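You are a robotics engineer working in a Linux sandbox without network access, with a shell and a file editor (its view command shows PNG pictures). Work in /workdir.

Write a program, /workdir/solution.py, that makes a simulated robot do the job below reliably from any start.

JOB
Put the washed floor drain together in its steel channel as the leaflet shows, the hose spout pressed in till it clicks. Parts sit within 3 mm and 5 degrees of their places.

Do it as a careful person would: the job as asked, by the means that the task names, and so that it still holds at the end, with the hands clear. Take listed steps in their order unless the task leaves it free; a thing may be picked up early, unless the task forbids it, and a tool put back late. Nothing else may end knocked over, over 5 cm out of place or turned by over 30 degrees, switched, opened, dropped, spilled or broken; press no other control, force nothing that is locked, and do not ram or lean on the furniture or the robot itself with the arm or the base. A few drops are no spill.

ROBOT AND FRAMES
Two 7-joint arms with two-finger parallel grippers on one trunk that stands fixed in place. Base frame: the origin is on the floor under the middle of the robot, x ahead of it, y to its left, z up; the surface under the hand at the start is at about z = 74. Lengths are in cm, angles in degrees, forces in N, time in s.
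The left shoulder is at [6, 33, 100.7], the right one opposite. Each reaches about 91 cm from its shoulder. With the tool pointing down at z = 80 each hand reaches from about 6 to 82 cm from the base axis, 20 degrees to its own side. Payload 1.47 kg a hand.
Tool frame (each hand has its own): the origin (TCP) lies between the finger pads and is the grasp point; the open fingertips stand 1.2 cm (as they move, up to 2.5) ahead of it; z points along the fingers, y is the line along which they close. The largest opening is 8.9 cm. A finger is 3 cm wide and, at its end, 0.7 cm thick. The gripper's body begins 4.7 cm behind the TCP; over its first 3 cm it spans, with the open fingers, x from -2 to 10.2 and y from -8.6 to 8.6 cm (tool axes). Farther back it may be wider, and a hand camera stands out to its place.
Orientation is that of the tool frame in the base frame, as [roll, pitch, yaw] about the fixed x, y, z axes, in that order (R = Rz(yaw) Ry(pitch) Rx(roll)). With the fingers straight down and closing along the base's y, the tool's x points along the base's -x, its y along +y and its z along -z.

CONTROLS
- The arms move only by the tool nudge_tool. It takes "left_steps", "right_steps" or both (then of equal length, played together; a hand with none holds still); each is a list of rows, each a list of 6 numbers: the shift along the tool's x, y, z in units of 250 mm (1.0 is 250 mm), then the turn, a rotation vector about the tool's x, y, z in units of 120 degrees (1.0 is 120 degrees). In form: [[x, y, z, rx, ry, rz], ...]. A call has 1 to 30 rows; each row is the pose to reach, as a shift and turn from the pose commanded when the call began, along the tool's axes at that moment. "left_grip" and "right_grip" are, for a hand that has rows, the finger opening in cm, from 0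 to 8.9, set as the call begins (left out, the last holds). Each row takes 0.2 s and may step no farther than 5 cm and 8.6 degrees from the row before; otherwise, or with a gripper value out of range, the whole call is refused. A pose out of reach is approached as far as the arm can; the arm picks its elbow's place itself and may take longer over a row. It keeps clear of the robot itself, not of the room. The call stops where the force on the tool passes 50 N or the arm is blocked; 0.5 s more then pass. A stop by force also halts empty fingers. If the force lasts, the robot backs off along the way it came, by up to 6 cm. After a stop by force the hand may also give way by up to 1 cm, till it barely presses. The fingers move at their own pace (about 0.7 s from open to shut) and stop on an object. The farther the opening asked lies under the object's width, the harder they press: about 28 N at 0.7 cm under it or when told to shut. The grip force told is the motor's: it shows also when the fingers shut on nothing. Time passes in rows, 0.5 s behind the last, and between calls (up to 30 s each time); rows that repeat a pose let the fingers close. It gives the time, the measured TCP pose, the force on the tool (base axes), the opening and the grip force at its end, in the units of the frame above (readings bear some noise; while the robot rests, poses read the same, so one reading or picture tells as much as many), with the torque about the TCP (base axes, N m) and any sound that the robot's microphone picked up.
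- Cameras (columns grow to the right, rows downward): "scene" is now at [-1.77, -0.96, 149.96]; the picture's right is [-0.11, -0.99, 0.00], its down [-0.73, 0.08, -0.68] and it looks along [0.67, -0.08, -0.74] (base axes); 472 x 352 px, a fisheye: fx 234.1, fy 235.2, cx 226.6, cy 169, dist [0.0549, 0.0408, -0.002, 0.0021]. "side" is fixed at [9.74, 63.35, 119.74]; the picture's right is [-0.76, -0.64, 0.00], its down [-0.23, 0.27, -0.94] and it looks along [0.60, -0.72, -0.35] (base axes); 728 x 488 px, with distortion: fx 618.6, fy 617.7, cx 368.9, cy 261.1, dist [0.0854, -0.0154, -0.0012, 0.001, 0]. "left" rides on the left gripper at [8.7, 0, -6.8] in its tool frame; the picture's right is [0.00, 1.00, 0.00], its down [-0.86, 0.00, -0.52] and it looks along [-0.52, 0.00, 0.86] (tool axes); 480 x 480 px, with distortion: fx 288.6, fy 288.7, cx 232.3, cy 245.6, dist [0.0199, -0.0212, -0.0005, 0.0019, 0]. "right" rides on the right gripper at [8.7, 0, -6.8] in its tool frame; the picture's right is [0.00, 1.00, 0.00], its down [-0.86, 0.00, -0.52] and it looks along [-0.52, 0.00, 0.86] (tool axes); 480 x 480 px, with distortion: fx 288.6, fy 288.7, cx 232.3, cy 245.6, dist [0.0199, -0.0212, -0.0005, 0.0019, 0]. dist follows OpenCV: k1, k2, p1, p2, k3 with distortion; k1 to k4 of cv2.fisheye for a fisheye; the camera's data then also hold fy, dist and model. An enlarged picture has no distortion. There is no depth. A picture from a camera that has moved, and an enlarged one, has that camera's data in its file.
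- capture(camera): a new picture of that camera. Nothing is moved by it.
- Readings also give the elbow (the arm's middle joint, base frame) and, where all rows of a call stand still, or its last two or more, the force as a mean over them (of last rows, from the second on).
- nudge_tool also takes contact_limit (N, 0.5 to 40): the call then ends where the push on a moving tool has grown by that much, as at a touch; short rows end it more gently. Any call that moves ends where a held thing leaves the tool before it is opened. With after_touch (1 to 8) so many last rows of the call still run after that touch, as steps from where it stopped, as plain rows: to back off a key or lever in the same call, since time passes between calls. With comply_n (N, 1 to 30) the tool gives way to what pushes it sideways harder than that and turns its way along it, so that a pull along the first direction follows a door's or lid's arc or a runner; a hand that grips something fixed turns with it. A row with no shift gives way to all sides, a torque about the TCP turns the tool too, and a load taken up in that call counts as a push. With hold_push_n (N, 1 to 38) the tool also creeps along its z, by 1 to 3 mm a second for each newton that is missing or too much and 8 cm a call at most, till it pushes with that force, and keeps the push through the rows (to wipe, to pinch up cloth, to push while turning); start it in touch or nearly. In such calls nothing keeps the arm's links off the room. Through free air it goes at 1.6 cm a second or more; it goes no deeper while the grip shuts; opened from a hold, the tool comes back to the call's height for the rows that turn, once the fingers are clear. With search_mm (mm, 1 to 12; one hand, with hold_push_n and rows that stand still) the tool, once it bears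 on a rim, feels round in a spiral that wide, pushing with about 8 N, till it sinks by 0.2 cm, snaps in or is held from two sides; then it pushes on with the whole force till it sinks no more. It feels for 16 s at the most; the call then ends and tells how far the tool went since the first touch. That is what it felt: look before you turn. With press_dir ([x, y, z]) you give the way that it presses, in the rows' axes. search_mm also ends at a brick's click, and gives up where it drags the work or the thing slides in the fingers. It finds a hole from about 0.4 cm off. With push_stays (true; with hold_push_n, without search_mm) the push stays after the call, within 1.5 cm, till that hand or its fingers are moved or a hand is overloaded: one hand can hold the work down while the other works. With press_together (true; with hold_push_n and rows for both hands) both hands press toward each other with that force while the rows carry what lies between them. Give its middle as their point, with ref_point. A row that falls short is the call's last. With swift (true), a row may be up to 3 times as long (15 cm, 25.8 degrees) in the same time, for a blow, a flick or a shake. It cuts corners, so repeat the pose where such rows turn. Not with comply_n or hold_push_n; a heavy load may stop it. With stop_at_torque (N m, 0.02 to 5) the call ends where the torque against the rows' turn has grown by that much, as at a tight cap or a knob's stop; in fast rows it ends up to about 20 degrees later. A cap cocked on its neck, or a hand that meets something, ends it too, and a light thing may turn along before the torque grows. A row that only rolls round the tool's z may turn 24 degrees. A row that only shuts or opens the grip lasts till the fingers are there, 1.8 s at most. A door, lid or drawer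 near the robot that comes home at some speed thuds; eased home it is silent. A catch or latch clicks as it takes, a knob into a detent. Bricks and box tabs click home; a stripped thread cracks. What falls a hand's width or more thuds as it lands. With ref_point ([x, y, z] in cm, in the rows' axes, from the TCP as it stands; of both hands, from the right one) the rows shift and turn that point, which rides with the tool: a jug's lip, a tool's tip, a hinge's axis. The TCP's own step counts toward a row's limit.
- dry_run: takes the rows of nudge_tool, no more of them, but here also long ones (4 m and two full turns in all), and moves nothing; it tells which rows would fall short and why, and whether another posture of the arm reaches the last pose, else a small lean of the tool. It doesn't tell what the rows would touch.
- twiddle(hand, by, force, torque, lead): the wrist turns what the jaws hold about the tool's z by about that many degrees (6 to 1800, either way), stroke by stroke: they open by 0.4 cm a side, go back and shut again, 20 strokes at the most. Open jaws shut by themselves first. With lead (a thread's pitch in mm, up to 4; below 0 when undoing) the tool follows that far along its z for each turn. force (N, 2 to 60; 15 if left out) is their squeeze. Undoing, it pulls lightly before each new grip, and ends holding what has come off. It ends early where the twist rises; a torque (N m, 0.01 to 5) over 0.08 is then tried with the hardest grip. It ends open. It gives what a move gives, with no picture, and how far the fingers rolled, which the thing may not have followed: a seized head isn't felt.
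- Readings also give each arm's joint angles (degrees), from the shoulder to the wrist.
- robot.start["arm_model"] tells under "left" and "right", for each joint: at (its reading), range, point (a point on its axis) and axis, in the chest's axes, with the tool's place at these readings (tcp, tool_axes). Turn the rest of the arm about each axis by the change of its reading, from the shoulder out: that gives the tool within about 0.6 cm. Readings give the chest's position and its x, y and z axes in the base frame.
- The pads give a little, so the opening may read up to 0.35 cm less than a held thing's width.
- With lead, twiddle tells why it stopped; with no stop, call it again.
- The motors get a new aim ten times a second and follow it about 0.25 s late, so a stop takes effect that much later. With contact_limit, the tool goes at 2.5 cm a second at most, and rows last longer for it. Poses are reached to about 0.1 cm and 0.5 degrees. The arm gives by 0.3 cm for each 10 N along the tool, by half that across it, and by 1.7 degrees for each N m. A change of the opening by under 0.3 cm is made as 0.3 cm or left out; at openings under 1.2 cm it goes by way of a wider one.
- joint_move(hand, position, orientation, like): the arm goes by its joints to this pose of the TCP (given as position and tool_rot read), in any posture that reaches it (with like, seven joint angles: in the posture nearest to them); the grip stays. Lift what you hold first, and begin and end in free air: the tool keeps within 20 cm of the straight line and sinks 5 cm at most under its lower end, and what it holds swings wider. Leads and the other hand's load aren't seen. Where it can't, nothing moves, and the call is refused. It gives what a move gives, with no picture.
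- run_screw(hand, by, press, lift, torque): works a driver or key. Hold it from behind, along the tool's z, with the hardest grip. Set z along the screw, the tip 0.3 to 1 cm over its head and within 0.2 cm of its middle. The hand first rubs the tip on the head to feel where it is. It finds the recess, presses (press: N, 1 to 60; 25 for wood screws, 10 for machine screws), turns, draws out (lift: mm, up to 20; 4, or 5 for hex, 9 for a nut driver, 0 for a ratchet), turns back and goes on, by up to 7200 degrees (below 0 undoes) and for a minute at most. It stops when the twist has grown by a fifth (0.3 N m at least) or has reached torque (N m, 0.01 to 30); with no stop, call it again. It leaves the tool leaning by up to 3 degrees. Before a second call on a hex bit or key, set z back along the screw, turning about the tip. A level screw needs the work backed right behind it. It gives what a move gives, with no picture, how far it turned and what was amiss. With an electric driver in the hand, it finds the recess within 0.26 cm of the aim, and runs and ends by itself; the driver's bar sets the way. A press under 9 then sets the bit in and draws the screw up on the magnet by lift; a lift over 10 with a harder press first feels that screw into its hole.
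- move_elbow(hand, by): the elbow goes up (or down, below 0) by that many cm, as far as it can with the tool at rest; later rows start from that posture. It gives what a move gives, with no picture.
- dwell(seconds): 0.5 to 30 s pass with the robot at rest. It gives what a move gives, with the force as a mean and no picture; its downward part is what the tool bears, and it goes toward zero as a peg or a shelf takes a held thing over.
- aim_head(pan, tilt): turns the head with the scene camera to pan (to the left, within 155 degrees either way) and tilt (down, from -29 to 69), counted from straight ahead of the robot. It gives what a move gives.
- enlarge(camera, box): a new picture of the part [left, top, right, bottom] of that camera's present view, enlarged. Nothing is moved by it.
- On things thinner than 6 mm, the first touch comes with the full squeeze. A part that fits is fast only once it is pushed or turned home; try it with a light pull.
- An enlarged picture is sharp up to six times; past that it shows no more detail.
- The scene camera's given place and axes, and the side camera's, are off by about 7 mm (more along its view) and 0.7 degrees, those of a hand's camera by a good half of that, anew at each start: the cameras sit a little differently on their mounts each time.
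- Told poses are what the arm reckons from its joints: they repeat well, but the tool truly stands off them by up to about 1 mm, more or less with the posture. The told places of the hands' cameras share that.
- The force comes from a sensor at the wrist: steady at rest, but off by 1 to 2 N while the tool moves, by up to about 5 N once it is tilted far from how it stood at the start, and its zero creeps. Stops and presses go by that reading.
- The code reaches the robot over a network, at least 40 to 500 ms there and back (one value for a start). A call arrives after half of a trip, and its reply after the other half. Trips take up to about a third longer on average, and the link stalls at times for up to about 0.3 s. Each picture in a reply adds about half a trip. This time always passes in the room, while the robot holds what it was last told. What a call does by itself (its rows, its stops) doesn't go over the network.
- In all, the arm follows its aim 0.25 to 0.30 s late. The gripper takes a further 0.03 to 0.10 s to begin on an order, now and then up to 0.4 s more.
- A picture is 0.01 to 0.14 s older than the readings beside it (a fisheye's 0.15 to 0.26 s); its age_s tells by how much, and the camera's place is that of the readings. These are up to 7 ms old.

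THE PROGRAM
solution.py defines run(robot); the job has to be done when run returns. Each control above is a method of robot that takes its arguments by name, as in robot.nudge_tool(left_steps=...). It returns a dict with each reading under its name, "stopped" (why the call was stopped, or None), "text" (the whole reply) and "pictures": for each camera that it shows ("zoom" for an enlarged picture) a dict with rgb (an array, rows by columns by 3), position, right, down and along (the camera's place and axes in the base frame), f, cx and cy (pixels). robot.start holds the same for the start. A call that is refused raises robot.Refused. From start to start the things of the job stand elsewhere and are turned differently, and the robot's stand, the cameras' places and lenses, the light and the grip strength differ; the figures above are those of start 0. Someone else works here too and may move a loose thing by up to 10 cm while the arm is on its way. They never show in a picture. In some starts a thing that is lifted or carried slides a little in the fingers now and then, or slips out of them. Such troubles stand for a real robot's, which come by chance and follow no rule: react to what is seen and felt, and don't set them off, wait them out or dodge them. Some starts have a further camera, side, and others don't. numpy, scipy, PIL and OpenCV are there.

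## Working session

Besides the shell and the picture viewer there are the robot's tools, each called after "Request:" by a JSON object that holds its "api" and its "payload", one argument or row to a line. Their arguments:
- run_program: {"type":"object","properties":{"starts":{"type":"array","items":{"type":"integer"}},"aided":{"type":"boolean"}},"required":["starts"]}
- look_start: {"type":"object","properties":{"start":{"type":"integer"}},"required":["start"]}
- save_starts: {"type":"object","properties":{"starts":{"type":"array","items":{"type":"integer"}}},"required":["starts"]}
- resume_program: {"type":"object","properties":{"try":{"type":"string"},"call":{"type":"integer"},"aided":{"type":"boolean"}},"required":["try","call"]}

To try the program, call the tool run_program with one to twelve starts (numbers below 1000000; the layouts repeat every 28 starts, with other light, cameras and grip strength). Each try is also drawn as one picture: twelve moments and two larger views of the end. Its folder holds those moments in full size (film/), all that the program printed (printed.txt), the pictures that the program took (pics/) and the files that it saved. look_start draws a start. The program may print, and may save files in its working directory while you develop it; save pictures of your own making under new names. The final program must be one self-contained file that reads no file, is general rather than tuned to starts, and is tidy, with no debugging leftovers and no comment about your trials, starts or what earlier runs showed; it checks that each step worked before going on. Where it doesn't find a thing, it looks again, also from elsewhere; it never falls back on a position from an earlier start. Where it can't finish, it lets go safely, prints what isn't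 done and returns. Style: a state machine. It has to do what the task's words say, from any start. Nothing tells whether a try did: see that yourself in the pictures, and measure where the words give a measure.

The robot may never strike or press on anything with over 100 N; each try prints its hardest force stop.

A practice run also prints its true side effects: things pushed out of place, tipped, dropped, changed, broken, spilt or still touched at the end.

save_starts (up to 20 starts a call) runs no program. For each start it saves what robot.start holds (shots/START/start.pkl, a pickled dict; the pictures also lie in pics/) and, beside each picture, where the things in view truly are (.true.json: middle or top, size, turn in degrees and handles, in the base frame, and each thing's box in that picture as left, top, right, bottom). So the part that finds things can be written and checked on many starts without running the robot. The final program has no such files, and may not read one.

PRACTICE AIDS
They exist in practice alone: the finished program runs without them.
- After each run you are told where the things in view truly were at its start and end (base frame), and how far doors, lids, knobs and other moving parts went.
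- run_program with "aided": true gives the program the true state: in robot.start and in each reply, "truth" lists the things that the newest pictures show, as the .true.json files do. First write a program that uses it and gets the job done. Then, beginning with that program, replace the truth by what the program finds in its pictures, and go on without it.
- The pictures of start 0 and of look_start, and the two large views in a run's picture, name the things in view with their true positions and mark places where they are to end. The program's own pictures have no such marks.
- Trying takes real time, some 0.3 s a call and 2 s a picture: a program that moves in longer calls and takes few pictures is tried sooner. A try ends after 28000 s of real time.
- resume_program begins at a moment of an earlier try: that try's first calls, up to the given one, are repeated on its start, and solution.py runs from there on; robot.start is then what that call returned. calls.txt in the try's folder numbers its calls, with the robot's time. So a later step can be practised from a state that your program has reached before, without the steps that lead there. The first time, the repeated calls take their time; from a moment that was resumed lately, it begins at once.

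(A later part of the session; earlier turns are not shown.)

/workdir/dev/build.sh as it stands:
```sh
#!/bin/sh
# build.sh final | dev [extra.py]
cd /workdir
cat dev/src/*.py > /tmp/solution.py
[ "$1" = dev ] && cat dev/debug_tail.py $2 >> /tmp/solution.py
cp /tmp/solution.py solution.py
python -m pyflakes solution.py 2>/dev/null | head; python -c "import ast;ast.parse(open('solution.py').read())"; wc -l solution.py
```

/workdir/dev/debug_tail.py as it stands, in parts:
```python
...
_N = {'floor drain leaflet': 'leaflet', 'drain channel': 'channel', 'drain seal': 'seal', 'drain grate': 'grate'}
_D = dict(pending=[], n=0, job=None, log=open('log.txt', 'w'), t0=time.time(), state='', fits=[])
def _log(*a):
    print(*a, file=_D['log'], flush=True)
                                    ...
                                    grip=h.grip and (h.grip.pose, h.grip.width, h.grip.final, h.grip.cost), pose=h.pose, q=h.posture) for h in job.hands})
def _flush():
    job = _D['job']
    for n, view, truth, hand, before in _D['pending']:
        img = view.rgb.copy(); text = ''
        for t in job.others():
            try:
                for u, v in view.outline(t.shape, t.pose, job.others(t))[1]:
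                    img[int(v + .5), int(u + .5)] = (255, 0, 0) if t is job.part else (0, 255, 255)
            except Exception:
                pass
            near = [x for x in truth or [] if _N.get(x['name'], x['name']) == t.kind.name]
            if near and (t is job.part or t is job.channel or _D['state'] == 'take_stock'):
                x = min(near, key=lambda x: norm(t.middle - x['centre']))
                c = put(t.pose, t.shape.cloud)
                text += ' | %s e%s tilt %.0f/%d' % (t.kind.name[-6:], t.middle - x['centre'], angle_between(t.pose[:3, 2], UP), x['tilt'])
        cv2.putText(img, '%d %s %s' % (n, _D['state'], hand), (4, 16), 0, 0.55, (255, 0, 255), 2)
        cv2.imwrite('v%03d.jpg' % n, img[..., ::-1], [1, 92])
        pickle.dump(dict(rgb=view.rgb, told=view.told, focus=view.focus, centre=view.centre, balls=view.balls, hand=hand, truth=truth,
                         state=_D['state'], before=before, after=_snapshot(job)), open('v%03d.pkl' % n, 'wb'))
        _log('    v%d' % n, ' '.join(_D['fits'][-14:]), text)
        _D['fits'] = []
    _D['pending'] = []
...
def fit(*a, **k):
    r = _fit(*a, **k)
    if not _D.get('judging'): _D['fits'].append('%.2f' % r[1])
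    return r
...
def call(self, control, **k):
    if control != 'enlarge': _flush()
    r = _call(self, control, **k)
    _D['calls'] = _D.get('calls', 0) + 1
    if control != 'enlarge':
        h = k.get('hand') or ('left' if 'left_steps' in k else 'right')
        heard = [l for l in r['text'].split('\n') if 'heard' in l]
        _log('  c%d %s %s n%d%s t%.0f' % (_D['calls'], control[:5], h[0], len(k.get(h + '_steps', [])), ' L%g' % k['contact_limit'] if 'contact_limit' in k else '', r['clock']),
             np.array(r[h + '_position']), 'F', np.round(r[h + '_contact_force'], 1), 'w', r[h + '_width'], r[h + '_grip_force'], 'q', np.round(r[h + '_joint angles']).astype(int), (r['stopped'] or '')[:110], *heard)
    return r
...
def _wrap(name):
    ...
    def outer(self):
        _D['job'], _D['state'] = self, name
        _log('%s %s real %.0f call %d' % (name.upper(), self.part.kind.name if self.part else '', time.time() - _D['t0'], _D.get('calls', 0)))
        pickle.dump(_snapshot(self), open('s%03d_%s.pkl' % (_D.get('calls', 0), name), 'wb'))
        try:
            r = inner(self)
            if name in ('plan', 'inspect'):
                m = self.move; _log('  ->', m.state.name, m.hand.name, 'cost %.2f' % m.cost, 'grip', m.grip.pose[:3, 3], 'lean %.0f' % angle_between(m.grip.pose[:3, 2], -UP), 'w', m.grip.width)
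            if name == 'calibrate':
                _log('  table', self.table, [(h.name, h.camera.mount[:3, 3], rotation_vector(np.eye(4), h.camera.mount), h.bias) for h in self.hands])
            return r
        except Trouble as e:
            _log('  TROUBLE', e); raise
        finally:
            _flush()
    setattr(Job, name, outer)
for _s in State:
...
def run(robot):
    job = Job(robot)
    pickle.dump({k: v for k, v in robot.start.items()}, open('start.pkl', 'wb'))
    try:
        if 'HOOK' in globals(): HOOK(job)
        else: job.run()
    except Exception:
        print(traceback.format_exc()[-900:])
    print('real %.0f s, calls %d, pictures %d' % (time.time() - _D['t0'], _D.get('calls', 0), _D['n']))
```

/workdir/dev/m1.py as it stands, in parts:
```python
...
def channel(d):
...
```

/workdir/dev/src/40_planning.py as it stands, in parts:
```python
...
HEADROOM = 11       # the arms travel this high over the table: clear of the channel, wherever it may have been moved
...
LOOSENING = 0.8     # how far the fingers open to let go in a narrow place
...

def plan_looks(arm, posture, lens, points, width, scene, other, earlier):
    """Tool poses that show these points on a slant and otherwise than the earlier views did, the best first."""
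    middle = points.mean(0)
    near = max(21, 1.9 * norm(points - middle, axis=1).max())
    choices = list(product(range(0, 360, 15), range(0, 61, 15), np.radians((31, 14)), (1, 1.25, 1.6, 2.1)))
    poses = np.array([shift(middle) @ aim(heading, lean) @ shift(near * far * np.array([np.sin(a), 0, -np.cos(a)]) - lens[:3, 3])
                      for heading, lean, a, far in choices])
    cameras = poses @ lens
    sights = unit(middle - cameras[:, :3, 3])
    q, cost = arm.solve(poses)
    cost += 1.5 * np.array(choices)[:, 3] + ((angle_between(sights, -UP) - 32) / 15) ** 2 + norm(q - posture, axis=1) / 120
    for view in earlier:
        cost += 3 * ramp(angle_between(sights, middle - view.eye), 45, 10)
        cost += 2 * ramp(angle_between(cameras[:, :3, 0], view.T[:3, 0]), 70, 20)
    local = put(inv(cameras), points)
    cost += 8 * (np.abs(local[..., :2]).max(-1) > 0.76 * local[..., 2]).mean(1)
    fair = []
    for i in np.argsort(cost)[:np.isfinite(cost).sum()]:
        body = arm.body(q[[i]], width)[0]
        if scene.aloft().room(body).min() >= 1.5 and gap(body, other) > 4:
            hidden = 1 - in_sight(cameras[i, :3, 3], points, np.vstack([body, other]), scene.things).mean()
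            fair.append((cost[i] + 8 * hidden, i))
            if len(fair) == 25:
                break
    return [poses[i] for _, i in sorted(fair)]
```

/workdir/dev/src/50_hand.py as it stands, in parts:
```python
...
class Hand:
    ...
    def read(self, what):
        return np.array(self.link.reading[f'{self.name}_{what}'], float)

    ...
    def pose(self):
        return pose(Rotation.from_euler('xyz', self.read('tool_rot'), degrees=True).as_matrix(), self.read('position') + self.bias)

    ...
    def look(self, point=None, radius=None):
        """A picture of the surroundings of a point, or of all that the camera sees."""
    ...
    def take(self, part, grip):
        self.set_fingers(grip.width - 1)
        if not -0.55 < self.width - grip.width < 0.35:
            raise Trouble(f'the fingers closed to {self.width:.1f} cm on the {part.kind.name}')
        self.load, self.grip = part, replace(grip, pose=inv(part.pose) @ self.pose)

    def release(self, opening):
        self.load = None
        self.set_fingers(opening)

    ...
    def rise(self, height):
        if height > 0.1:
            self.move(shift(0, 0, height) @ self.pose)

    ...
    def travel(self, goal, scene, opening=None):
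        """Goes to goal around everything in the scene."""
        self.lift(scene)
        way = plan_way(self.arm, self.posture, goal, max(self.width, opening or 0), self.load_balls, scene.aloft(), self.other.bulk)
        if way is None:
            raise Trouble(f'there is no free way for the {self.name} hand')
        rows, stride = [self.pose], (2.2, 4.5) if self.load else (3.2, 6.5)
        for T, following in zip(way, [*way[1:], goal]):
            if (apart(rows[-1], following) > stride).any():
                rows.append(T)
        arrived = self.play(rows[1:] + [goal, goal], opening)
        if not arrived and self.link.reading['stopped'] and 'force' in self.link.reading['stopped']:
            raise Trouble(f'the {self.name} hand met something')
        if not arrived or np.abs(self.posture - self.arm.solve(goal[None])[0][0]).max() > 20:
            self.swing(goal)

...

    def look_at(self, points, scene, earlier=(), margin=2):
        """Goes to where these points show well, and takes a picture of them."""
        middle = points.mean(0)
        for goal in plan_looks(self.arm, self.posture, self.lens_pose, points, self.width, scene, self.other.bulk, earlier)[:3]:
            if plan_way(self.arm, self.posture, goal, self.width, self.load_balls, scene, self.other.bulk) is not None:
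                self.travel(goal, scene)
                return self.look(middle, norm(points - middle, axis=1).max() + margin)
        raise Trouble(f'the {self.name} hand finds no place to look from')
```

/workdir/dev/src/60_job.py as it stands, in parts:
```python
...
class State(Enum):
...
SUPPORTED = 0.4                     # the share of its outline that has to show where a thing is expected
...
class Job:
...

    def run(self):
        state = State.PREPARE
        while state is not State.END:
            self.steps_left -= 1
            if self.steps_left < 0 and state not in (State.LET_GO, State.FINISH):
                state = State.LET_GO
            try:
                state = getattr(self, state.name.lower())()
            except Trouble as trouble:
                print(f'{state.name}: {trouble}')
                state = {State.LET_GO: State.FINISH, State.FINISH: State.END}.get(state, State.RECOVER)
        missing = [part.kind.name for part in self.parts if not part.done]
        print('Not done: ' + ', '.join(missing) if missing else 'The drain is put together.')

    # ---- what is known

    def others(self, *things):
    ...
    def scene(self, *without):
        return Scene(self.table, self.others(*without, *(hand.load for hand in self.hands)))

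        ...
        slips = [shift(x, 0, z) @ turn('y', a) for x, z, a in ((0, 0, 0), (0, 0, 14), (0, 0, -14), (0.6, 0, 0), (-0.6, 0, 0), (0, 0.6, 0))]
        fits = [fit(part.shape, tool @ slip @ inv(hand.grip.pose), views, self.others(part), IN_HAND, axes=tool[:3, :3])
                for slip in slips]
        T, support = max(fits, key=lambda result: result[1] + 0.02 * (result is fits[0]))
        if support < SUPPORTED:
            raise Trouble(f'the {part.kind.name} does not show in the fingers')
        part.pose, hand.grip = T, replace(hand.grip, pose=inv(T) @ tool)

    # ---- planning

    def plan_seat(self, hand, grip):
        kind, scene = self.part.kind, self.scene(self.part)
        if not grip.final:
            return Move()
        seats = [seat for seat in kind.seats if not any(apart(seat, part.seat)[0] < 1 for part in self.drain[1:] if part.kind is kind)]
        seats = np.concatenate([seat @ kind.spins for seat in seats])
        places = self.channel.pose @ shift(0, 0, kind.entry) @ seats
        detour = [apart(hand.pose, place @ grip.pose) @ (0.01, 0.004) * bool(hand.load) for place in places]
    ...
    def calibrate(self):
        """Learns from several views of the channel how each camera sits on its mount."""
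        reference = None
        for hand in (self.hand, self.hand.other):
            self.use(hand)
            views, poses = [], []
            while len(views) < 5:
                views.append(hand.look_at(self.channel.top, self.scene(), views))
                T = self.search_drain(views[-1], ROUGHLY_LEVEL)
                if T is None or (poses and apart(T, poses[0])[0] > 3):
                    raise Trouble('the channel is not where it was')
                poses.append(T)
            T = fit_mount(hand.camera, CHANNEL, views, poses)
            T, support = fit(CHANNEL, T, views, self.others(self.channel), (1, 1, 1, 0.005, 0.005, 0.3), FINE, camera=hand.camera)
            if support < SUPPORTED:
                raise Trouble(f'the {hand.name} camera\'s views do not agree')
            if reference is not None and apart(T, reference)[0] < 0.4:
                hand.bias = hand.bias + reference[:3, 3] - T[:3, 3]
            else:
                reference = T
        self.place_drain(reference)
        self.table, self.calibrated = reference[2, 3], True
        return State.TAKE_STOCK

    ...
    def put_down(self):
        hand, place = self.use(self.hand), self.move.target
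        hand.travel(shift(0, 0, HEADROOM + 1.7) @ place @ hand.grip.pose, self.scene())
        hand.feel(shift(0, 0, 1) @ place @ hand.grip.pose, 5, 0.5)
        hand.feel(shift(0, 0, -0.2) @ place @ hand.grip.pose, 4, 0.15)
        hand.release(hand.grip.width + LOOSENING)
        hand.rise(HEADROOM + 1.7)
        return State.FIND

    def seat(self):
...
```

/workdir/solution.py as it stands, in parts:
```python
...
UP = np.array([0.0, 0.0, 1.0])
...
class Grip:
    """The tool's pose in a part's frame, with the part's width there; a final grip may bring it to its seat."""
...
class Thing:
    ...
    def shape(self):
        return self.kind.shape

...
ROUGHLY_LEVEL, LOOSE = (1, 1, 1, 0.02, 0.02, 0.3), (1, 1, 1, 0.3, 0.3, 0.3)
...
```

View /workdir/pics/s.png

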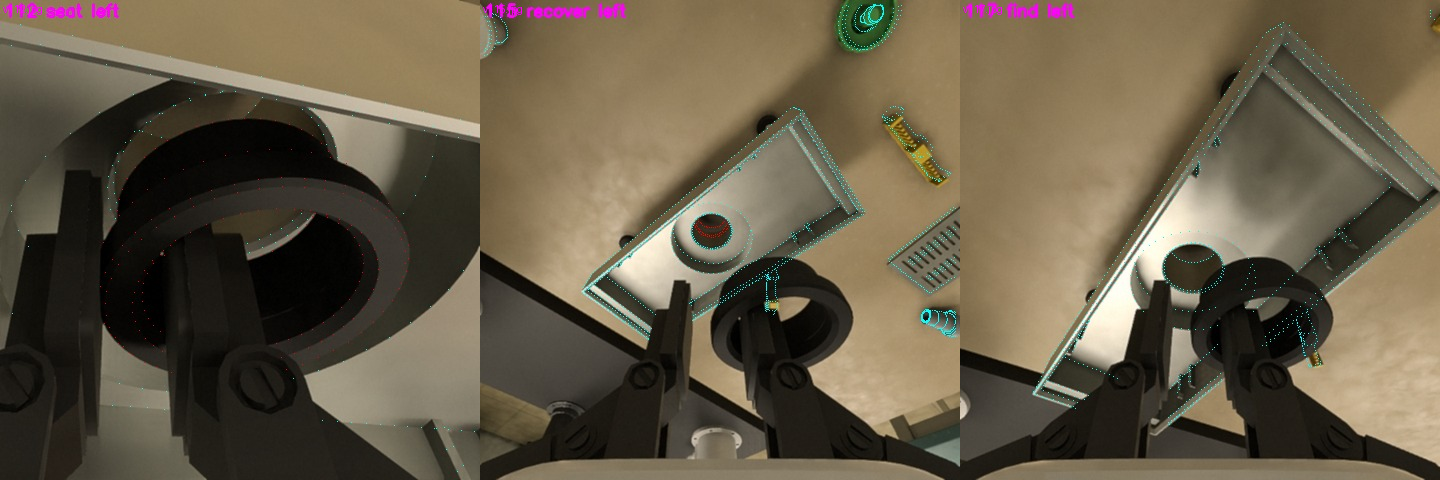

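```bash
cd /workdir; python - <<'E'
p='/workdir/dev/src/40_planning.py'; s=open(p).read()
s=s.replace("def plan_looks(arm, posture, lens, points, width, scene, other, earlier):","def plan_looks(arm, posture, lens, points, width, scene, other, earlier, leans):")
s=s.replace("range(0, 360, 15), range(0, 61, 15), np.radians","range(0, 360, 15), leans, np.radians")
open(p,'w').write(s)
p='/workdir/dev/src/50_hand.py'; s=open(p).read()
s=s.replace("earlier=(), margin=2):","earlier=(), margin=2, leans=range(0, 61, 15)):")
s=s.replace("""        for goal in plan_looks(self.arm, self.posture, self.lens_pose, points, self.width, scene, self.other.bulk, earlier)[:3]:
""","""        goals = plan_looks(self.arm, self.posture, self.lens_pose, points, self.width, scene, self.other.bulk, earlier, leans)
        for goal in goals[:3]:
""")
s=s.replace(".max() > 20:",".max() > 35:")
open(p,'w').write(s)
p='/workdir/dev/src/60_job.py'; s=open(p).read()
s=s.replace("""            while len(views) < 5:
                views.append(hand.look_at(self.channel.top, self.scene(), views))
""","""            for leans in ((45, 55), (0, 10), (0, 10), (0, 10), (45, 55)):
                views.append(hand.look_at(self.channel.top, self.scene(), views, leans=leans))
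""")
s=s.replace("""                hand.release(hand.grip.width + LOOSENING)
                hand.rise(climb)
                return State.CHECK
""","""                return self.leave(climb) or State.CHECK
""")
s=s.replace("""        hand.release(hand.grip.width + LOOSENING)
        hand.rise(HEADROOM + 1.7)
        return State.FIND
""","""        return self.leave(HEADROOM + 1.7) or State.FIND
""")
s=s.replace("""    # ---- planning
""","""    def leave(self, climb):
        \"\"\"Lets go and rises. If the part clings to a finger it is gripped again, and the state to go on with is told.\"\"\"
        hand, part, before = self.hand, self.part, self.hand.pose
        hand.release(hand.grip.width + LOOSENING)
        hand.rise(3)
        view, others = hand.look(part.middle + 1.5 * UP, part.shape.radius + 3), self.others(part)
        stayed, came = (fit(part.shape, T, [view], others, LOOSE) for T in (part.pose, hand.pose @ inv(before) @ part.pose))
        if came[1] > max(stayed[1], SUPPORTED) and came[0][2, 3] - part.pose[2, 3] > 2:
            part.pose = came[0]
            hand.take(part, hand.grip)
        hand.rise(climb - 3)
        return State.INSPECT if hand.load else None

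    # ---- planning
""")
s=s.replace("""    def run(self):
        state = State.PREPARE
""","""    def run(self, state=State.PREPARE):
""")
open(p,'w').write(s)
p='/workdir/dev/debug_tail.py'; s=open(p).read()
s=s.replace("""        except Trouble as e:
            _log('  TROUBLE', e); raise
""","""        except Trouble as e:
            _log('  TROUBLE', e); _D['troubles'] = _D.get('troubles', 0) + 1
            if _D['troubles'] > MAX_TROUBLES: raise SystemError('dev abort: ' + str(e))
            raise
""")
s=s.replace("""        _D['job'], _D['state'] = self, name
""","""        _D['job'], _D['state'] = self, name
        _D['same'] = _D.get('same', 0) + 1 if name in ('find', 'take_stock', 'survey') else 0
        if time.time() - _D['t0'] > MAX_REAL or _D['same'] > 7: raise SystemError('dev abort')
""")
s=s.replace("_D = dict(","MAX_TROUBLES, MAX_REAL = 4, 1500\n_D = dict(")
s=s.replace("h = k.get('hand') or ('left' if 'left_steps' in k else 'right')","h = _D['h'] = k.get('hand') or ('left' if 'left_steps' in k else 'right' if 'right_steps' in k else _D['h'])")
s=s.replace("(r['stopped'] or '')[:110]","(r['stopped'] or '').replace('the force on the tool changed by as much as was asked', 'TOUCH').replace('stopped in ', '')[:90]")
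s=s.replace("""    job = Job(robot)
    pickle.dump({k: v for k, v in robot.start.items()}, open('start.pkl', 'wb'))
    try:
        if 'HOOK' in globals(): HOOK(job)
        else: job.run()
""","""    state = State.PREPARE
    if 'RESUME' in globals():
        import base64, zlib
        start, snap, name, _D['calls'] = pickle.loads(zlib.decompress(base64.b64decode(RESUME)))
        class Proxy:
            def __getattr__(self, k): return start if k == 'start' else getattr(robot, k)
        job = Job(Proxy()); job.link.reading.update(robot.start); _restore(job, snap); state = State[name.upper()]
    else:
        job, start = Job(robot), dict(robot.start)
    pickle.dump(start, open('start.pkl', 'wb'))
    try:
        _D['job'] = job
        if 'HOOK' in globals(): HOOK(job, state)
        else: job.run(state)
""")
s=s.replace("def _flush():","""def _restore(job, snap):
    for t, (_, t.pose, t.seat, t.done) in zip((job.leaflet, job.channel, *job.parts), snap['things']): pass
    job.table, job.calibrated, job.rounds = snap['table'], snap['calibrated'], 1
    job.part = None if snap['part'] is None else job.parts[snap['part']]
    for h in job.hands:
        d = snap['hands'][h.name]
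        h.camera.mount, h.camera.table_tint, h.bias, h.asked = d['mount'], d['tint'], d['bias'], d['asked']
        h.load, h.grip = job.part if d['load'] else None, d['grip'] and Grip(*d['grip'])
        if h.name == snap['hand']: job.hand = h
def _flush():""")
s=s.replace("print(traceback.format_exc()[-900:])","print(traceback.format_exc()[-(60 if 'dev abort' in traceback.format_exc() else 900):])")
open(p,'w').write(s)
E
cat > dev/resume.py <<'E'
# resume.py RUN CALL STATE [hook.py] -> builds solution.py that continues from that snapshot (state: find/plan/inspect/check/press/next_part)
import sys, pickle, zlib, base64, glob, os, numpy as np
run=glob.glob(f'/workdir/runs/{sys.argv[1]}*')[0]; call=int(sys.argv[2]); name=sys.argv[3]
start=pickle.load(open(run+'/start.pkl','rb'))
start['pictures']={k:dict(v,rgb=v['rgb']*0) for k,v in start['pictures'].items() if k in('left','right')}
snap=pickle.load(open(f'{run}/s{call:03d}_{name}.pkl','rb'))
open('/tmp/res.py','w').write('RESUME = %r\n'%base64.b64encode(zlib.compress(pickle.dumps((start,snap,name,call)))).decode()+(open(sys.argv[4]).read() if len(sys.argv)>4 else ''))
os.system('/workdir/dev/build.sh dev /tmp/res.py'); print(run)
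E
sed -n 85,88p runs/013_start6/calls.txt; dev/build.sh dev
```

```text
85 205.3 s nudge_tool
86 207.5 s nudge_tool
87 207.6 s enlarge
88 210.3 s nudge_tool
1704 solution.py
```

Request:
{"api": "run_program", "payload": {
  "starts": [6],
  "aided": true
}}

```text
start 6: the program ran to its end; ended at 964 s after 480 calls; force stops 0; side effects: none; picture: runs/014_start6/film.png
truly, at the start (base frame, cm): drain channel middle [49.1, 11.7, 79.3], turned -5.0 degrees; drain seal middle [46.7, 26.8, 75.2], turned -129.0 degrees; odour trap middle [74.8, 47.6, 76.7], turned 14.0 degrees; dip tube middle [47.7, 42.3, 76.4], turned 73.0 degrees; hair basket middle [74.9, 16.4, 75.4], turned 48.0 degrees; hair comb middle [45.3, -6.4, 75.1], turned 140.0 degrees; hair comb middle [72.8, 0.5, 75.1], turned -176.0 degrees; drain grate middle [77.5, -16.5, 75.0], turned 9.0 degrees; hose spout middle [63.3, -29.5, 75.8], turned 126.0 degrees
truly, at the end (base frame, cm): drain channel middle [49.1, 11.7, 79.3], turned -5.0 degrees; drain seal middle [49.1, 11.7, 79.0], turned -134.0 degrees; odour trap middle [49.1, 11.8, 78.5], turned 40.0 degrees; dip tube middle [49.1, 11.7, 79.5], turned 69.0 degrees; hair basket middle [49.2, 11.7, 82.6], turned 43.0 degrees; hair comb middle [40.3, 12.4, 82.6], turned 175.0 degrees; hair comb middle [57.9, 11.1, 82.6], turned 175.0 degrees; drain grate middle [49.0, 11.7, 85.0], turned -5.0 degrees; hose spout middle [49.0, 11.7, 87.7], turned -95.0 degrees
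CALIBRATE: the channel is not where it was
CALIBRATE: the channel is not where it was
CALIBRATE: the channel is not where it was
CALIBRATE: the channel is not where it was
The seal sits within 1.3 mm and 1.8 degrees of its place.
The odour trap sits within 1.6 mm and 2.3 degrees of its place.
The dip tube sits within 1.5 mm and 2.2 degrees of its place.
The hair basket sits within 1.8 mm and 1.4 degrees of its place.
The hair comb sits within 0.8 mm and 0.9 degrees of its place.
The hair comb sits within 0.4 mm and 1.1 degrees of its place.
The grate sits within 1.1 mm and 0.2 degrees of its place.
^^^^^^^^^
SystemError: dev abort: the left hand was held up

real 837 s, calls 480, pictures 156
```

```bash
cd /workdir/runs/014_start6; grep -n "^[A-Z]\|TROUBLE" log.txt | cut -c1-70 | tr '\n' ';' | sed 's/ real / /g; s/ call / c/g'; echo; sed -n 1,/TAKE_STOCK/p log.txt | grep -v "^  c" | cut -c1-200 | head -50; tail -75 log.txt | cut -c1-210
```

```text
1:PREPARE  0 c0;6:SURVEY  4 c4;18:CALIBRATE  19 c15;22:  TROUBLE the channel is not where it was;24:RECOVER  25 c19;25:SURVEY  25 c19;34:CALIBRATE  39 c27;53:  TROUBLE the channel is not where it was;55:RECOVER  70 c46;56:SURVEY  70 c46;69:CALIBRATE  89 c58;87:  TROUBLE the channel is not where it was;89:RECOVER  118 c76;90:SURVEY  118 c76;101:CALIBRATE  135 c86;119:  TROUBLE the channel is not where it was;121:RECOVER  168 c104;122:SURVEY  168 c104;129:SURVEY  181 c110;139:CALIBRATE  199 c119;169:TAKE_STOCK  251 c147;170:NEXT_PART  279 c147;171:FIND seal 279 c147;177:PLAN seal 299 c152;179:PICK seal 301 c152;190:INSPECT seal 315 c162;193:SEAT seal 316 c163;204:CHECK seal 332 c173;210:PRESS seal 337 c178;216:CHECK seal 346 c183;221:NEXT_PART seal 350 c187;222:FIND odour trap 350 c187;227:PLAN odour trap 356 c191;229:PICK odour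 trap 358 c191;240:INSPECT odour trap 371 c201;243:SEAT odour trap 372 c202;257:CHECK odour trap 396 c215;263:NEXT_PART odour trap 400 c220;264:FIND dip tube 400 c220;265:TAKE_STOCK dip tube 400 c220;271:FIND dip tube 432 c225;278:PLAN dip tube 451 c231;280:PICK dip tube 453 c231;291:INSPECT dip tube 465 c241;294:SEAT dip tube 466 c242;307:CHECK dip tube 487 c254;315:NEXT_PART dip tube 494 c261;316:FIND hair basket 494 c261;322:PLAN hair basket 501 c266;324:PICK hair basket 502 c266;334:INSPECT hair basket 514 c275;337:SEAT hair basket 516 c276;349:CHECK hair basket 536 c287;355:NEXT_PART hair basket 542 c292;356:FIND hair comb 542 c292;365:PLAN hair comb 554 c300;367:PICK hair comb 555 c300;377:INSPECT hair comb 568 c309;380:SEAT hair comb 569 c310;392:CHECK hair comb 593 c321;398:NEXT_PART hair comb 600 c326;399:FIND hair comb 600 c326;412:PLAN hair comb 616 c338;414:PICK hair comb 616 c338;425:INSPECT hair comb 627 c348;428:SEAT hair comb 628 c349;462:CHECK hair comb 672 c382;468:NEXT_PART hair comb 678 c387;469:FIND grate 678 c387;478:PLAN grate 687 c395;480:PICK grate 689 c395;490:INSPECT grate 702 c404;493:SEAT grate 703 c405;506:CHECK grate 729 c417;514:NEXT_PART grate 736 c424;515:FIND hose spout 736 c424;524:PLAN hose spout 745 c432;526:PICK hose spout 753 c432;536:INSPECT hose spout 766 c441;539:HAND_OVER hose spout 769 c442;557:INSPECT hose spout 799 c459;560:SEAT hose spout 800 c460;570:CHECK hose spout 814 c469;576:PRESS hose spout 819 c474;583:  TROUBLE the left hand was held up;
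PREPARE  real 0 call 0
SURVEY  real 4 call 4
    v0  
    v1 0.17 0.53 0.24 0.22 J0.81 J1.62 J0.71 J0.69 0.22 0.25 0.13 J0.62 J0.73 J0.59  | hannel e[ 0.32 -0.16 -0.91] tilt 1/0
CALIBRATE  real 19 call 15
  TROUBLE the channel is not where it was
    v2 0.17 0.31 0.34 J1.69 J1.92 J2.02 0.36  | hannel e[ 0.32 -0.16 -0.91] tilt 1/0
RECOVER  real 25 call 19
SURVEY  real 25 call 19
    v3   | hannel e[ 0.32 -0.16 -0.91] tilt 1/0
    v4 0.71 J-0.04 J0.88 J1.11 0.75 0.10 J1.68 J0.38 0.16 J0.89 0.25 0.57 J1.08 J1.66  | hannel e[ 0.18 -0.14 -0.84] tilt 1/0
CALIBRATE  real 39 call 27
    v5 0.31 0.32 0.56 J1.03 J1.61 J2.20 0.56  | hannel e[ 0.18 -0.14 -0.84] tilt 1/0
    v6 0.35 0.27 0.50 J2.03 J1.75 J2.18 0.50  | hannel e[ 0.18 -0.14 -0.84] tilt 1/0
    v7 0.31 0.47 J1.74 J2.14 0.47  | hannel e[ 0.18 -0.14 -0.84] tilt 1/0
    v8 0.40 0.43 0.56 J2.09 J2.06 J2.21 0.57  | hannel e[ 0.18 -0.14 -0.84] tilt 1/0
    v9 0.28 0.47 J0.87 J1.93 0.48 0.52  | hannel e[ 0.18 -0.14 -0.84] tilt 1/0
  TROUBLE the channel is not where it was
    v10 0.09 0.15 0.34 J0.55 J1.03 J1.83 0.33  | hannel e[ 0.18 -0.14 -0.84] tilt 1/0
RECOVER  real 70 call 46
SURVEY  real 70 call 46
    v11   | hannel e[ 0.18 -0.14 -0.84] tilt 1/0
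    v12 0.53 0.17 0.23 0.28 J1.88 J0.71 J0.88 J0.69 0.55 0.19 0.20 J1.87 J0.81 J0.84  | hannel e[ 0.7  -0.08 -0.49] tilt 0/0
CALIBRATE  real 89 call 58
    v13 0.48 0.40 0.40 J2.20 J2.04 J2.04 0.50  | hannel e[ 0.7  -0.08 -0.49] tilt 0/0
    v14 0.50 0.41 J2.15 J1.97 0.52  | hannel e[ 0.7  -0.08 -0.49] tilt 0/0
    v15 0.31 0.31 0.37 J1.01 J1.83 J1.97 0.41  | hannel e[ 0.7  -0.08 -0.49] tilt 0/0
    v16 0.59 0.52 0.45 J2.27 J2.27 J2.04 0.59  | hannel e[ 0.7  -0.08 -0.49] tilt 0/0
    v17 0.28 0.15 0.42 J1.23 J1.22 J1.80 0.42 0.46  | hannel e[ 0.7  -0.08 -0.49] tilt 0/0
  TROUBLE the channel is not where it was
    v18 0.39 0.32 0.33 J1.70 J1.37 J1.90 0.36  | hannel e[ 0.7  -0.08 -0.49] tilt 0/0
RECOVER  real 118 call 76
SURVEY  real 118 call 76
    v19   | hannel e[ 0.7  -0.08 -0.49] tilt 0/0
    v20 0.24 J0.74 0.47 0.12 0.28 J1.52 J0.64 J0.80 0.53 0.19 0.12 J1.51 J0.84 J0.32  | hannel e[ 0.54 -0.15 -0.55] tilt 0/0
CALIBRATE  real 135 call 86
    v21 0.43 0.33 0.50 J2.13 J1.85 J2.16 0.51  | hannel e[ 0.54 -0.15 -0.55] tilt 0/0
    v22 0.46 0.42 J2.08 J2.02 0.49  | hannel e[ 0.54 -0.15 -0.55] tilt 0/0
    v23 0.31 0.30 0.41 J1.08 J1.89 J2.06 0.44  | hannel e[ 0.54 -0.15 -0.55] tilt 0/0
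    v24 0.36 0.29 0.40 J1.32 J1.65 J1.80 0.41  | hannel e[ 0.54 -0.15 -0.55] tilt 0/0
    v25 0.55 0.17 0.36 J2.18 J1.25 J2.00 0.55 0.51  | hannel e[ 0.54 -0.15 -0.55] tilt 0/0
  TROUBLE the channel is not where it was
    v26 0.35 0.27 0.39 J1.65 J0.90 J1.86 0.38  | hannel e[ 0.54 -0.15 -0.55] tilt 0/0
RECOVER  real 168 call 104
SURVEY  real 168 call 104
    v27   | hannel e[ 0.54 -0.15 -0.55] tilt 0/0
    v28 0.01 0.31 J0.68 J0.84 0.20 0.23 0.22 J0.81 J0.90 J0.77 0.11 0.23 J0.67 J1.01 
SURVEY  real 181 call 110
    v29  
    v30 0.23 0.23 0.21 0.53 J0.92 J0.73 J0.69 J1.51 0.22 0.21 0.14 J0.64 J0.70 J0.58  | hannel e[-0.   -0.04  0.07] tilt 1/0
  c420 nudge r n15 t856 [56.28 10.87 95.39] F [-0.3 -0.2  1. ] w 4.85 0.1 q [ 25  48  32  54 -24  84 -14] 
  c421 nudge r n5 t858 [55.73 11.77 95.76] F [-0.1 -0.1  0.7] w 4.85 0.1 q [ 25  49  36  52 -26  85 -38] 
  c422 joint r n0 t860 [55.76 11.74 95.71] F [-0.3 -0.3  0.6] w 4.85 0.0 q [ 41  45   2  54  -1  82 -48] 
  c423 dwell r n0 t861 [55.84 11.72 95.61] F [-0.9 -0.1  0.9] w 4.85 0.0 q [ 41  45   2  54  -1  82 -48] 
    v137 0.61 0.62 0.62 0.62  | hannel e[ 0.05 -0.01  0.08] tilt 0/0 | grate e[ 0.   -0.09  0.07] tilt 0/0
NEXT_PART grate real 736 call 424
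FIND hose spout real 736 call 424
  c425 nudge r n15 t865 [ 67.48 -27.1   93.21] F [-0.5 -0.1  0.5] w 4.85 0.1 q [ 14  31 -12  81   7  68 -43] 
  c426 nudge r n1 t866 [ 67.48 -26.97  93.17] F [-0.4  0.2  0.6] w 4.85 0.0 q [ 14  31 -12  81   7  68 -44] 
    v138 0.10 0.17 0.49 0.10 J0.65 J1.06 J1.76 J0.75  | hannel e[ 0.05 -0.01  0.08] tilt 0/0 |  spout e[0.54 0.31 0.06] tilt 104/103
  c428 nudge r n15 t870 [ 65.08 -32.83  93.09] F [-0.3  0.   0.7] w 4.85 0.0 q [ 22  27 -27  89  14  66  40] 
  c429 nudge r n8 t873 [ 64.05 -35.18  93.24] F [-0.4  0.1  0.6] w 4.85 0.0 q [ 28  27 -37  92  18  67  76] 
  c430 joint r n0 t874 [ 64.   -35.17  93.19] F [-0.6  0.1  0.8] w 4.85 0.1 q [-1 23 -1 93  0 64 88] 
  c431 dwell r n0 t875 [ 64.   -35.18  93.15] F [-0.4  0.2  0.7] w 4.85 0.1 q [-1 23 -1 93  0 64 88] 
    v139 0.07 0.13 0.50 0.07 J0.55 J0.87 J1.95 J0.39 J1.95  | hannel e[ 0.05 -0.01  0.08] tilt 0/0 |  spout e[ 0.04 -0.05 -0.01] tilt 104/103
PLAN hose spout real 745 call 432
  -> PICK right cost 4.69 grip [ 0.85  0.   -0.75] lean 105 w 2.9
PICK hose spout real 753 call 432
  c433 nudge r n7 t886 [ 64.62 -32.61  90.27] F [-0.3  0.1  0.8] w 4.85 0.1 q [-4 26  4 93 -1 62 58] 
    v140 0.56  | hannel e[ 0.05 -0.01  0.08] tilt 0/0 |  spout e[ 0.04 -0.05 -0.01] tilt 104/103
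  c435 nudge r n20 L6 t891 [ 64.66 -32.65  80.46] F [-0.2  0.   1. ] w 4.85 0.2 q [-3 34  4 98 -1 49 58] 
    v141 0.61  | hannel e[ 0.05 -0.01  0.08] tilt 0/0 |  spout e[ 0.08 -0.01 -0.01] tilt 104/103
  c437 nudge r n10 L6 t894 [ 64.76 -32.64  77.45] F [-0.4  0.1  0.9] w 4.85 0.0 q [-2 37  3 98 -2 46 60] 
    v142 0.61  | hannel e[ 0.05 -0.01  0.08] tilt 0/0 |  spout e[ 0.07 -0.03 -0.01] tilt 104/103
  c439 nudge r n2 t895 [ 64.7  -32.57  77.47] F [-0.4 -0.1  0.9] w 4.85 0.0 q [-3 37  4 98 -1 46 59] 
  c440 nudge r n4 t896 [ 64.7  -32.57  77.47] F [-0.4 -0.1  1. ] w 2.81 28.0 q [-3 37  4 98 -1 46 59] 
  c441 nudge r n8 t899 [ 64.68 -32.61  90.23] F [-0.5 -0.3  0.3] w 2.81 28.0 q [-3 26  3 93  0 62 58] 
INSPECT hose spout real 766 call 441
  -> HAND_OVER right cost 4.35 grip [0.   0.7  3.77] lean 0 w 4.2
    v143 0.64 0.34 0.29 0.61 0.61 0.32  | hannel e[ 0.05 -0.01  0.08] tilt 0/0 |  spout e[ 0.02 -0.14  0.1 ] tilt 103/103
HAND_OVER hose spout real 769 call 442
  c443 nudge r n15 t904 [53.2  -8.24 93.88] F [-1.4  0.2  0.4] w 2.81 27.8 q [-11  26  21 102  47  78  54] 
  c444 nudge r n6 t906 [51.73 -2.57 97.45] F [-1.6  0.3  0.6] w 2.81 27.9 q [-13  28  26 105  63  80  51] 
  c445 nudge l n15 t910 [ 50.43  12.41 107.82] F [ 0.8 -0.3  0.6] w 6.04 0.0 q [-26 -18  38 120  37  59  14] 
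  c446 nudge l n5 t912 [ 48.73   3.4  107.03] F [ 1.  -0.5  0.4] w 6.04 0.1 q [-22 -13  45 118  38  55  26] 
  c447 joint l n0 t913 [ 48.83   3.29 106.94] F [ 1.1 -0.3  0.3] w 6.04 0.1 q [ 28  -9   0 119  26  50  35] 
  c448 dwell l n0 t914 [ 48.76   3.33 106.98] F [ 1.1 -0.6  0.1] w 6.04 0.1 q [ 28  -9   0 119  26  50  35] 
    v144 0.66 0.20 0.19 0.66 0.66 0.39  | hannel e[ 0.05 -0.01  0.08] tilt 0/0 |  spout e[ 0.01 -0.11 -0.06] tilt 30/30
    v145   | hannel e[ 0.05 -0.01  0.08] tilt 0/0 |  spout e[ 0.01 -0.11 -0.06] tilt 30/30
  c451 nudge l n14 L5 t919 [ 49.52   1.38 103.49] F [ 0.9 -0.5  0.7] w 6.04 0.0 q [ 29  -5   1 120  28  44  34] 
    v146 0.66 0.18 0.18 0.66 0.66 0.65  | hannel e[ 0.05 -0.01  0.08] tilt 0/0 |  spout e[ 0.01 -0.11 -0.05] tilt 30/30
    v147   | hannel e[ 0.05 -0.01  0.08] tilt 0/0 |  spout e[ 0.01 -0.11 -0.05] tilt 30/30
  c454 nudge l n10 L5 t922 [ 49.99  -0.01 101.01] F [ 0.6 -0.4  0.6] w 6.04 0.1 q [ 30  -1   2 120  29  40  32] 
  c455 nudge l n4 t924 [ 49.93   0.06 100.99] F [0.3 0.  0.6] w 4.09 27.7 q [ 30  -1   2 120  29  40  33] 
  c456 nudge r n4 t925 [51.7  -2.55 97.46] F [-1.3  0.3  0.9] w 4.72 0.1 q [-13  28  26 105  63  80  50] 
  c457 nudge r n5 t927 [54.   -8.93 99.34] F [-1.3  0.1  0.9] w 4.72 0.1 q [-18  28  23 100  59  88  52] 
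  c458 nudge r n15 t931 [ 38.31 -43.95 106.16] F [ 0.4 -0.6  0.8] w 4.72 0.1 q [-36 -30   4 131  21  78 -23] 
  c459 nudge r n5 t932 [ 29.95 -49.93 108.02] F [ 0.9 -0.2  0.9] w 4.72 0.0 q [-38 -47  -4 140   7  75 -42] 
INSPECT hose spout real 799 call 459
  -> SEAT left cost 0.30 grip [0.04 0.76 3.77] lean 1 w 4.2
    v148 0.66 0.67 0.24 0.67 0.65 0.28  | hannel e[ 0.05 -0.01  0.08] tilt 0/0 |  spout e[ 0.02 -0.09  0.07] tilt 30/30
SEAT hose spout real 800 call 460
  c461 nudge l n9 t935 [48.42 11.62 91.58] F [ 0.4 -0.1  0.6] w 4.09 27.6 q [ 27   5  -1 120   0  56  36] 
    v149 0.62 0.66 0.66 0.28 0.66 0.51 0.53  | hannel e[ 0.01 -0.19  0.16] tilt 0/0 |  spout e[ 0.01 -0.18  0.04] tilt 0/0
    v150   | hannel e[ 0.01 -0.19  0.16] tilt 0/0 |  spout e[ 0.01 -0.18  0.04] tilt 0/0
  c464 nudge l n3 L5 t937 [48.29 11.48 90.38] F [ 0.5 -0.2  0.6] w 4.09 27.5 q [ 28   6  -1 121   0  54  37] 
    v151 0.65 0.30 0.26 0.35 0.42 0.53  | hannel e[ 0.01 -0.19  0.16] tilt 0/0 |  spout e[-0.02 -0.07  0.04] tilt 0/0
  c466 nudge l n11 L4.5 t940 [48.33 11.44 88.86] F [ 0.4 -0.1  0.6] w 4.09 27.9 q [ 28   7  -1 122   0  52  37] 
  c467 nudge l n4 t942 [48.33 11.44 88.86] F [0.4 0.  0.7] w 5.02 0.1 q [ 28   7  -1 122   0  52  37] 
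  c468 nudge l n3 t943 [48.29 11.45 91.9 ] F [ 0.5 -0.4  0.1] w 5.02 0.1 q [ 27   4   0 120   0  56  37] 
    v152 0.62 0.21  | hannel e[ 0.01 -0.19  0.16] tilt 0/0 |  spout e[ 0.02 -0.21  0.22] tilt 0/0
CHECK hose spout real 814 call 469
  c470 nudge l n5 t945 [ 51.04  12.62 100.9 ] F [ 0.5 -0.1  0.7] w 5.02 0.2 q [ 26   3  -2 106   0  70  54] 
    v153   | hannel e[ 0.01 -0.19  0.16] tilt 0/0 |  spout e[ 0.02 -0.21  0.22] tilt 0/0
  c472 nudge l n15 t949 [ 50.1    9.64 100.79] F [ 0.5 -0.2  0.4] w 5.02 0.1 q [ 25   4   3 105   0  70 -32] 
  c473 nudge l n1 t950 [ 50.06   9.5  100.94] F [ 0.3 -0.2  0.1] w 5.02 0.2 q [ 25   4   3 105   0  71 -32] 
    v154 0.67 0.59 0.60 0.17  | hannel e[-0.   -0.15  0.17] tilt 0/0 |  spout e[-0.   -0.12 -0.03] tilt 0/0
PRESS hose spout real 819 call 474
  c475 nudge l n8 t953 [49.1  11.69 96.91] F [ 0.4 -0.3  0.4] w 3.27 0.1 q [ 25   2   2 114   0  64   6] 
    v155 0.69  | hannel e[ 0.   -0.16  0.18] tilt 0/0 |  spout e[-0.   -0.12 -0.03] tilt 0/0
  c477 nudge l n17 L5 t957 [49.15 11.53 90.1 ] F [ 0.4 -0.5  0.4] w 3.27 0.1 q [ 25   6   2 120   0  53   7] 
  c478 nudge l n9 L12 t960 [49.2  11.5  89.39] F [-1.1  0.3 10.2] w 3.33 1.0 q [ 25   7   2 121  -1  51   7] 
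  c479 nudge l n7 L24 t962 [49.25 11.57 89.35] F [-5.3  4.  24.6] w 3.14 0.2 q [ 24   7   2 121   0  52   6]  heard: snap
  c480 nudge l n5 t964 [49.04 11.61 95.29] F [ 0.4 -0.1  0.3] w 3.4 0.1 q [ 24   3   2 115   0  62   6] 
  TROUBLE the left hand was held up
```

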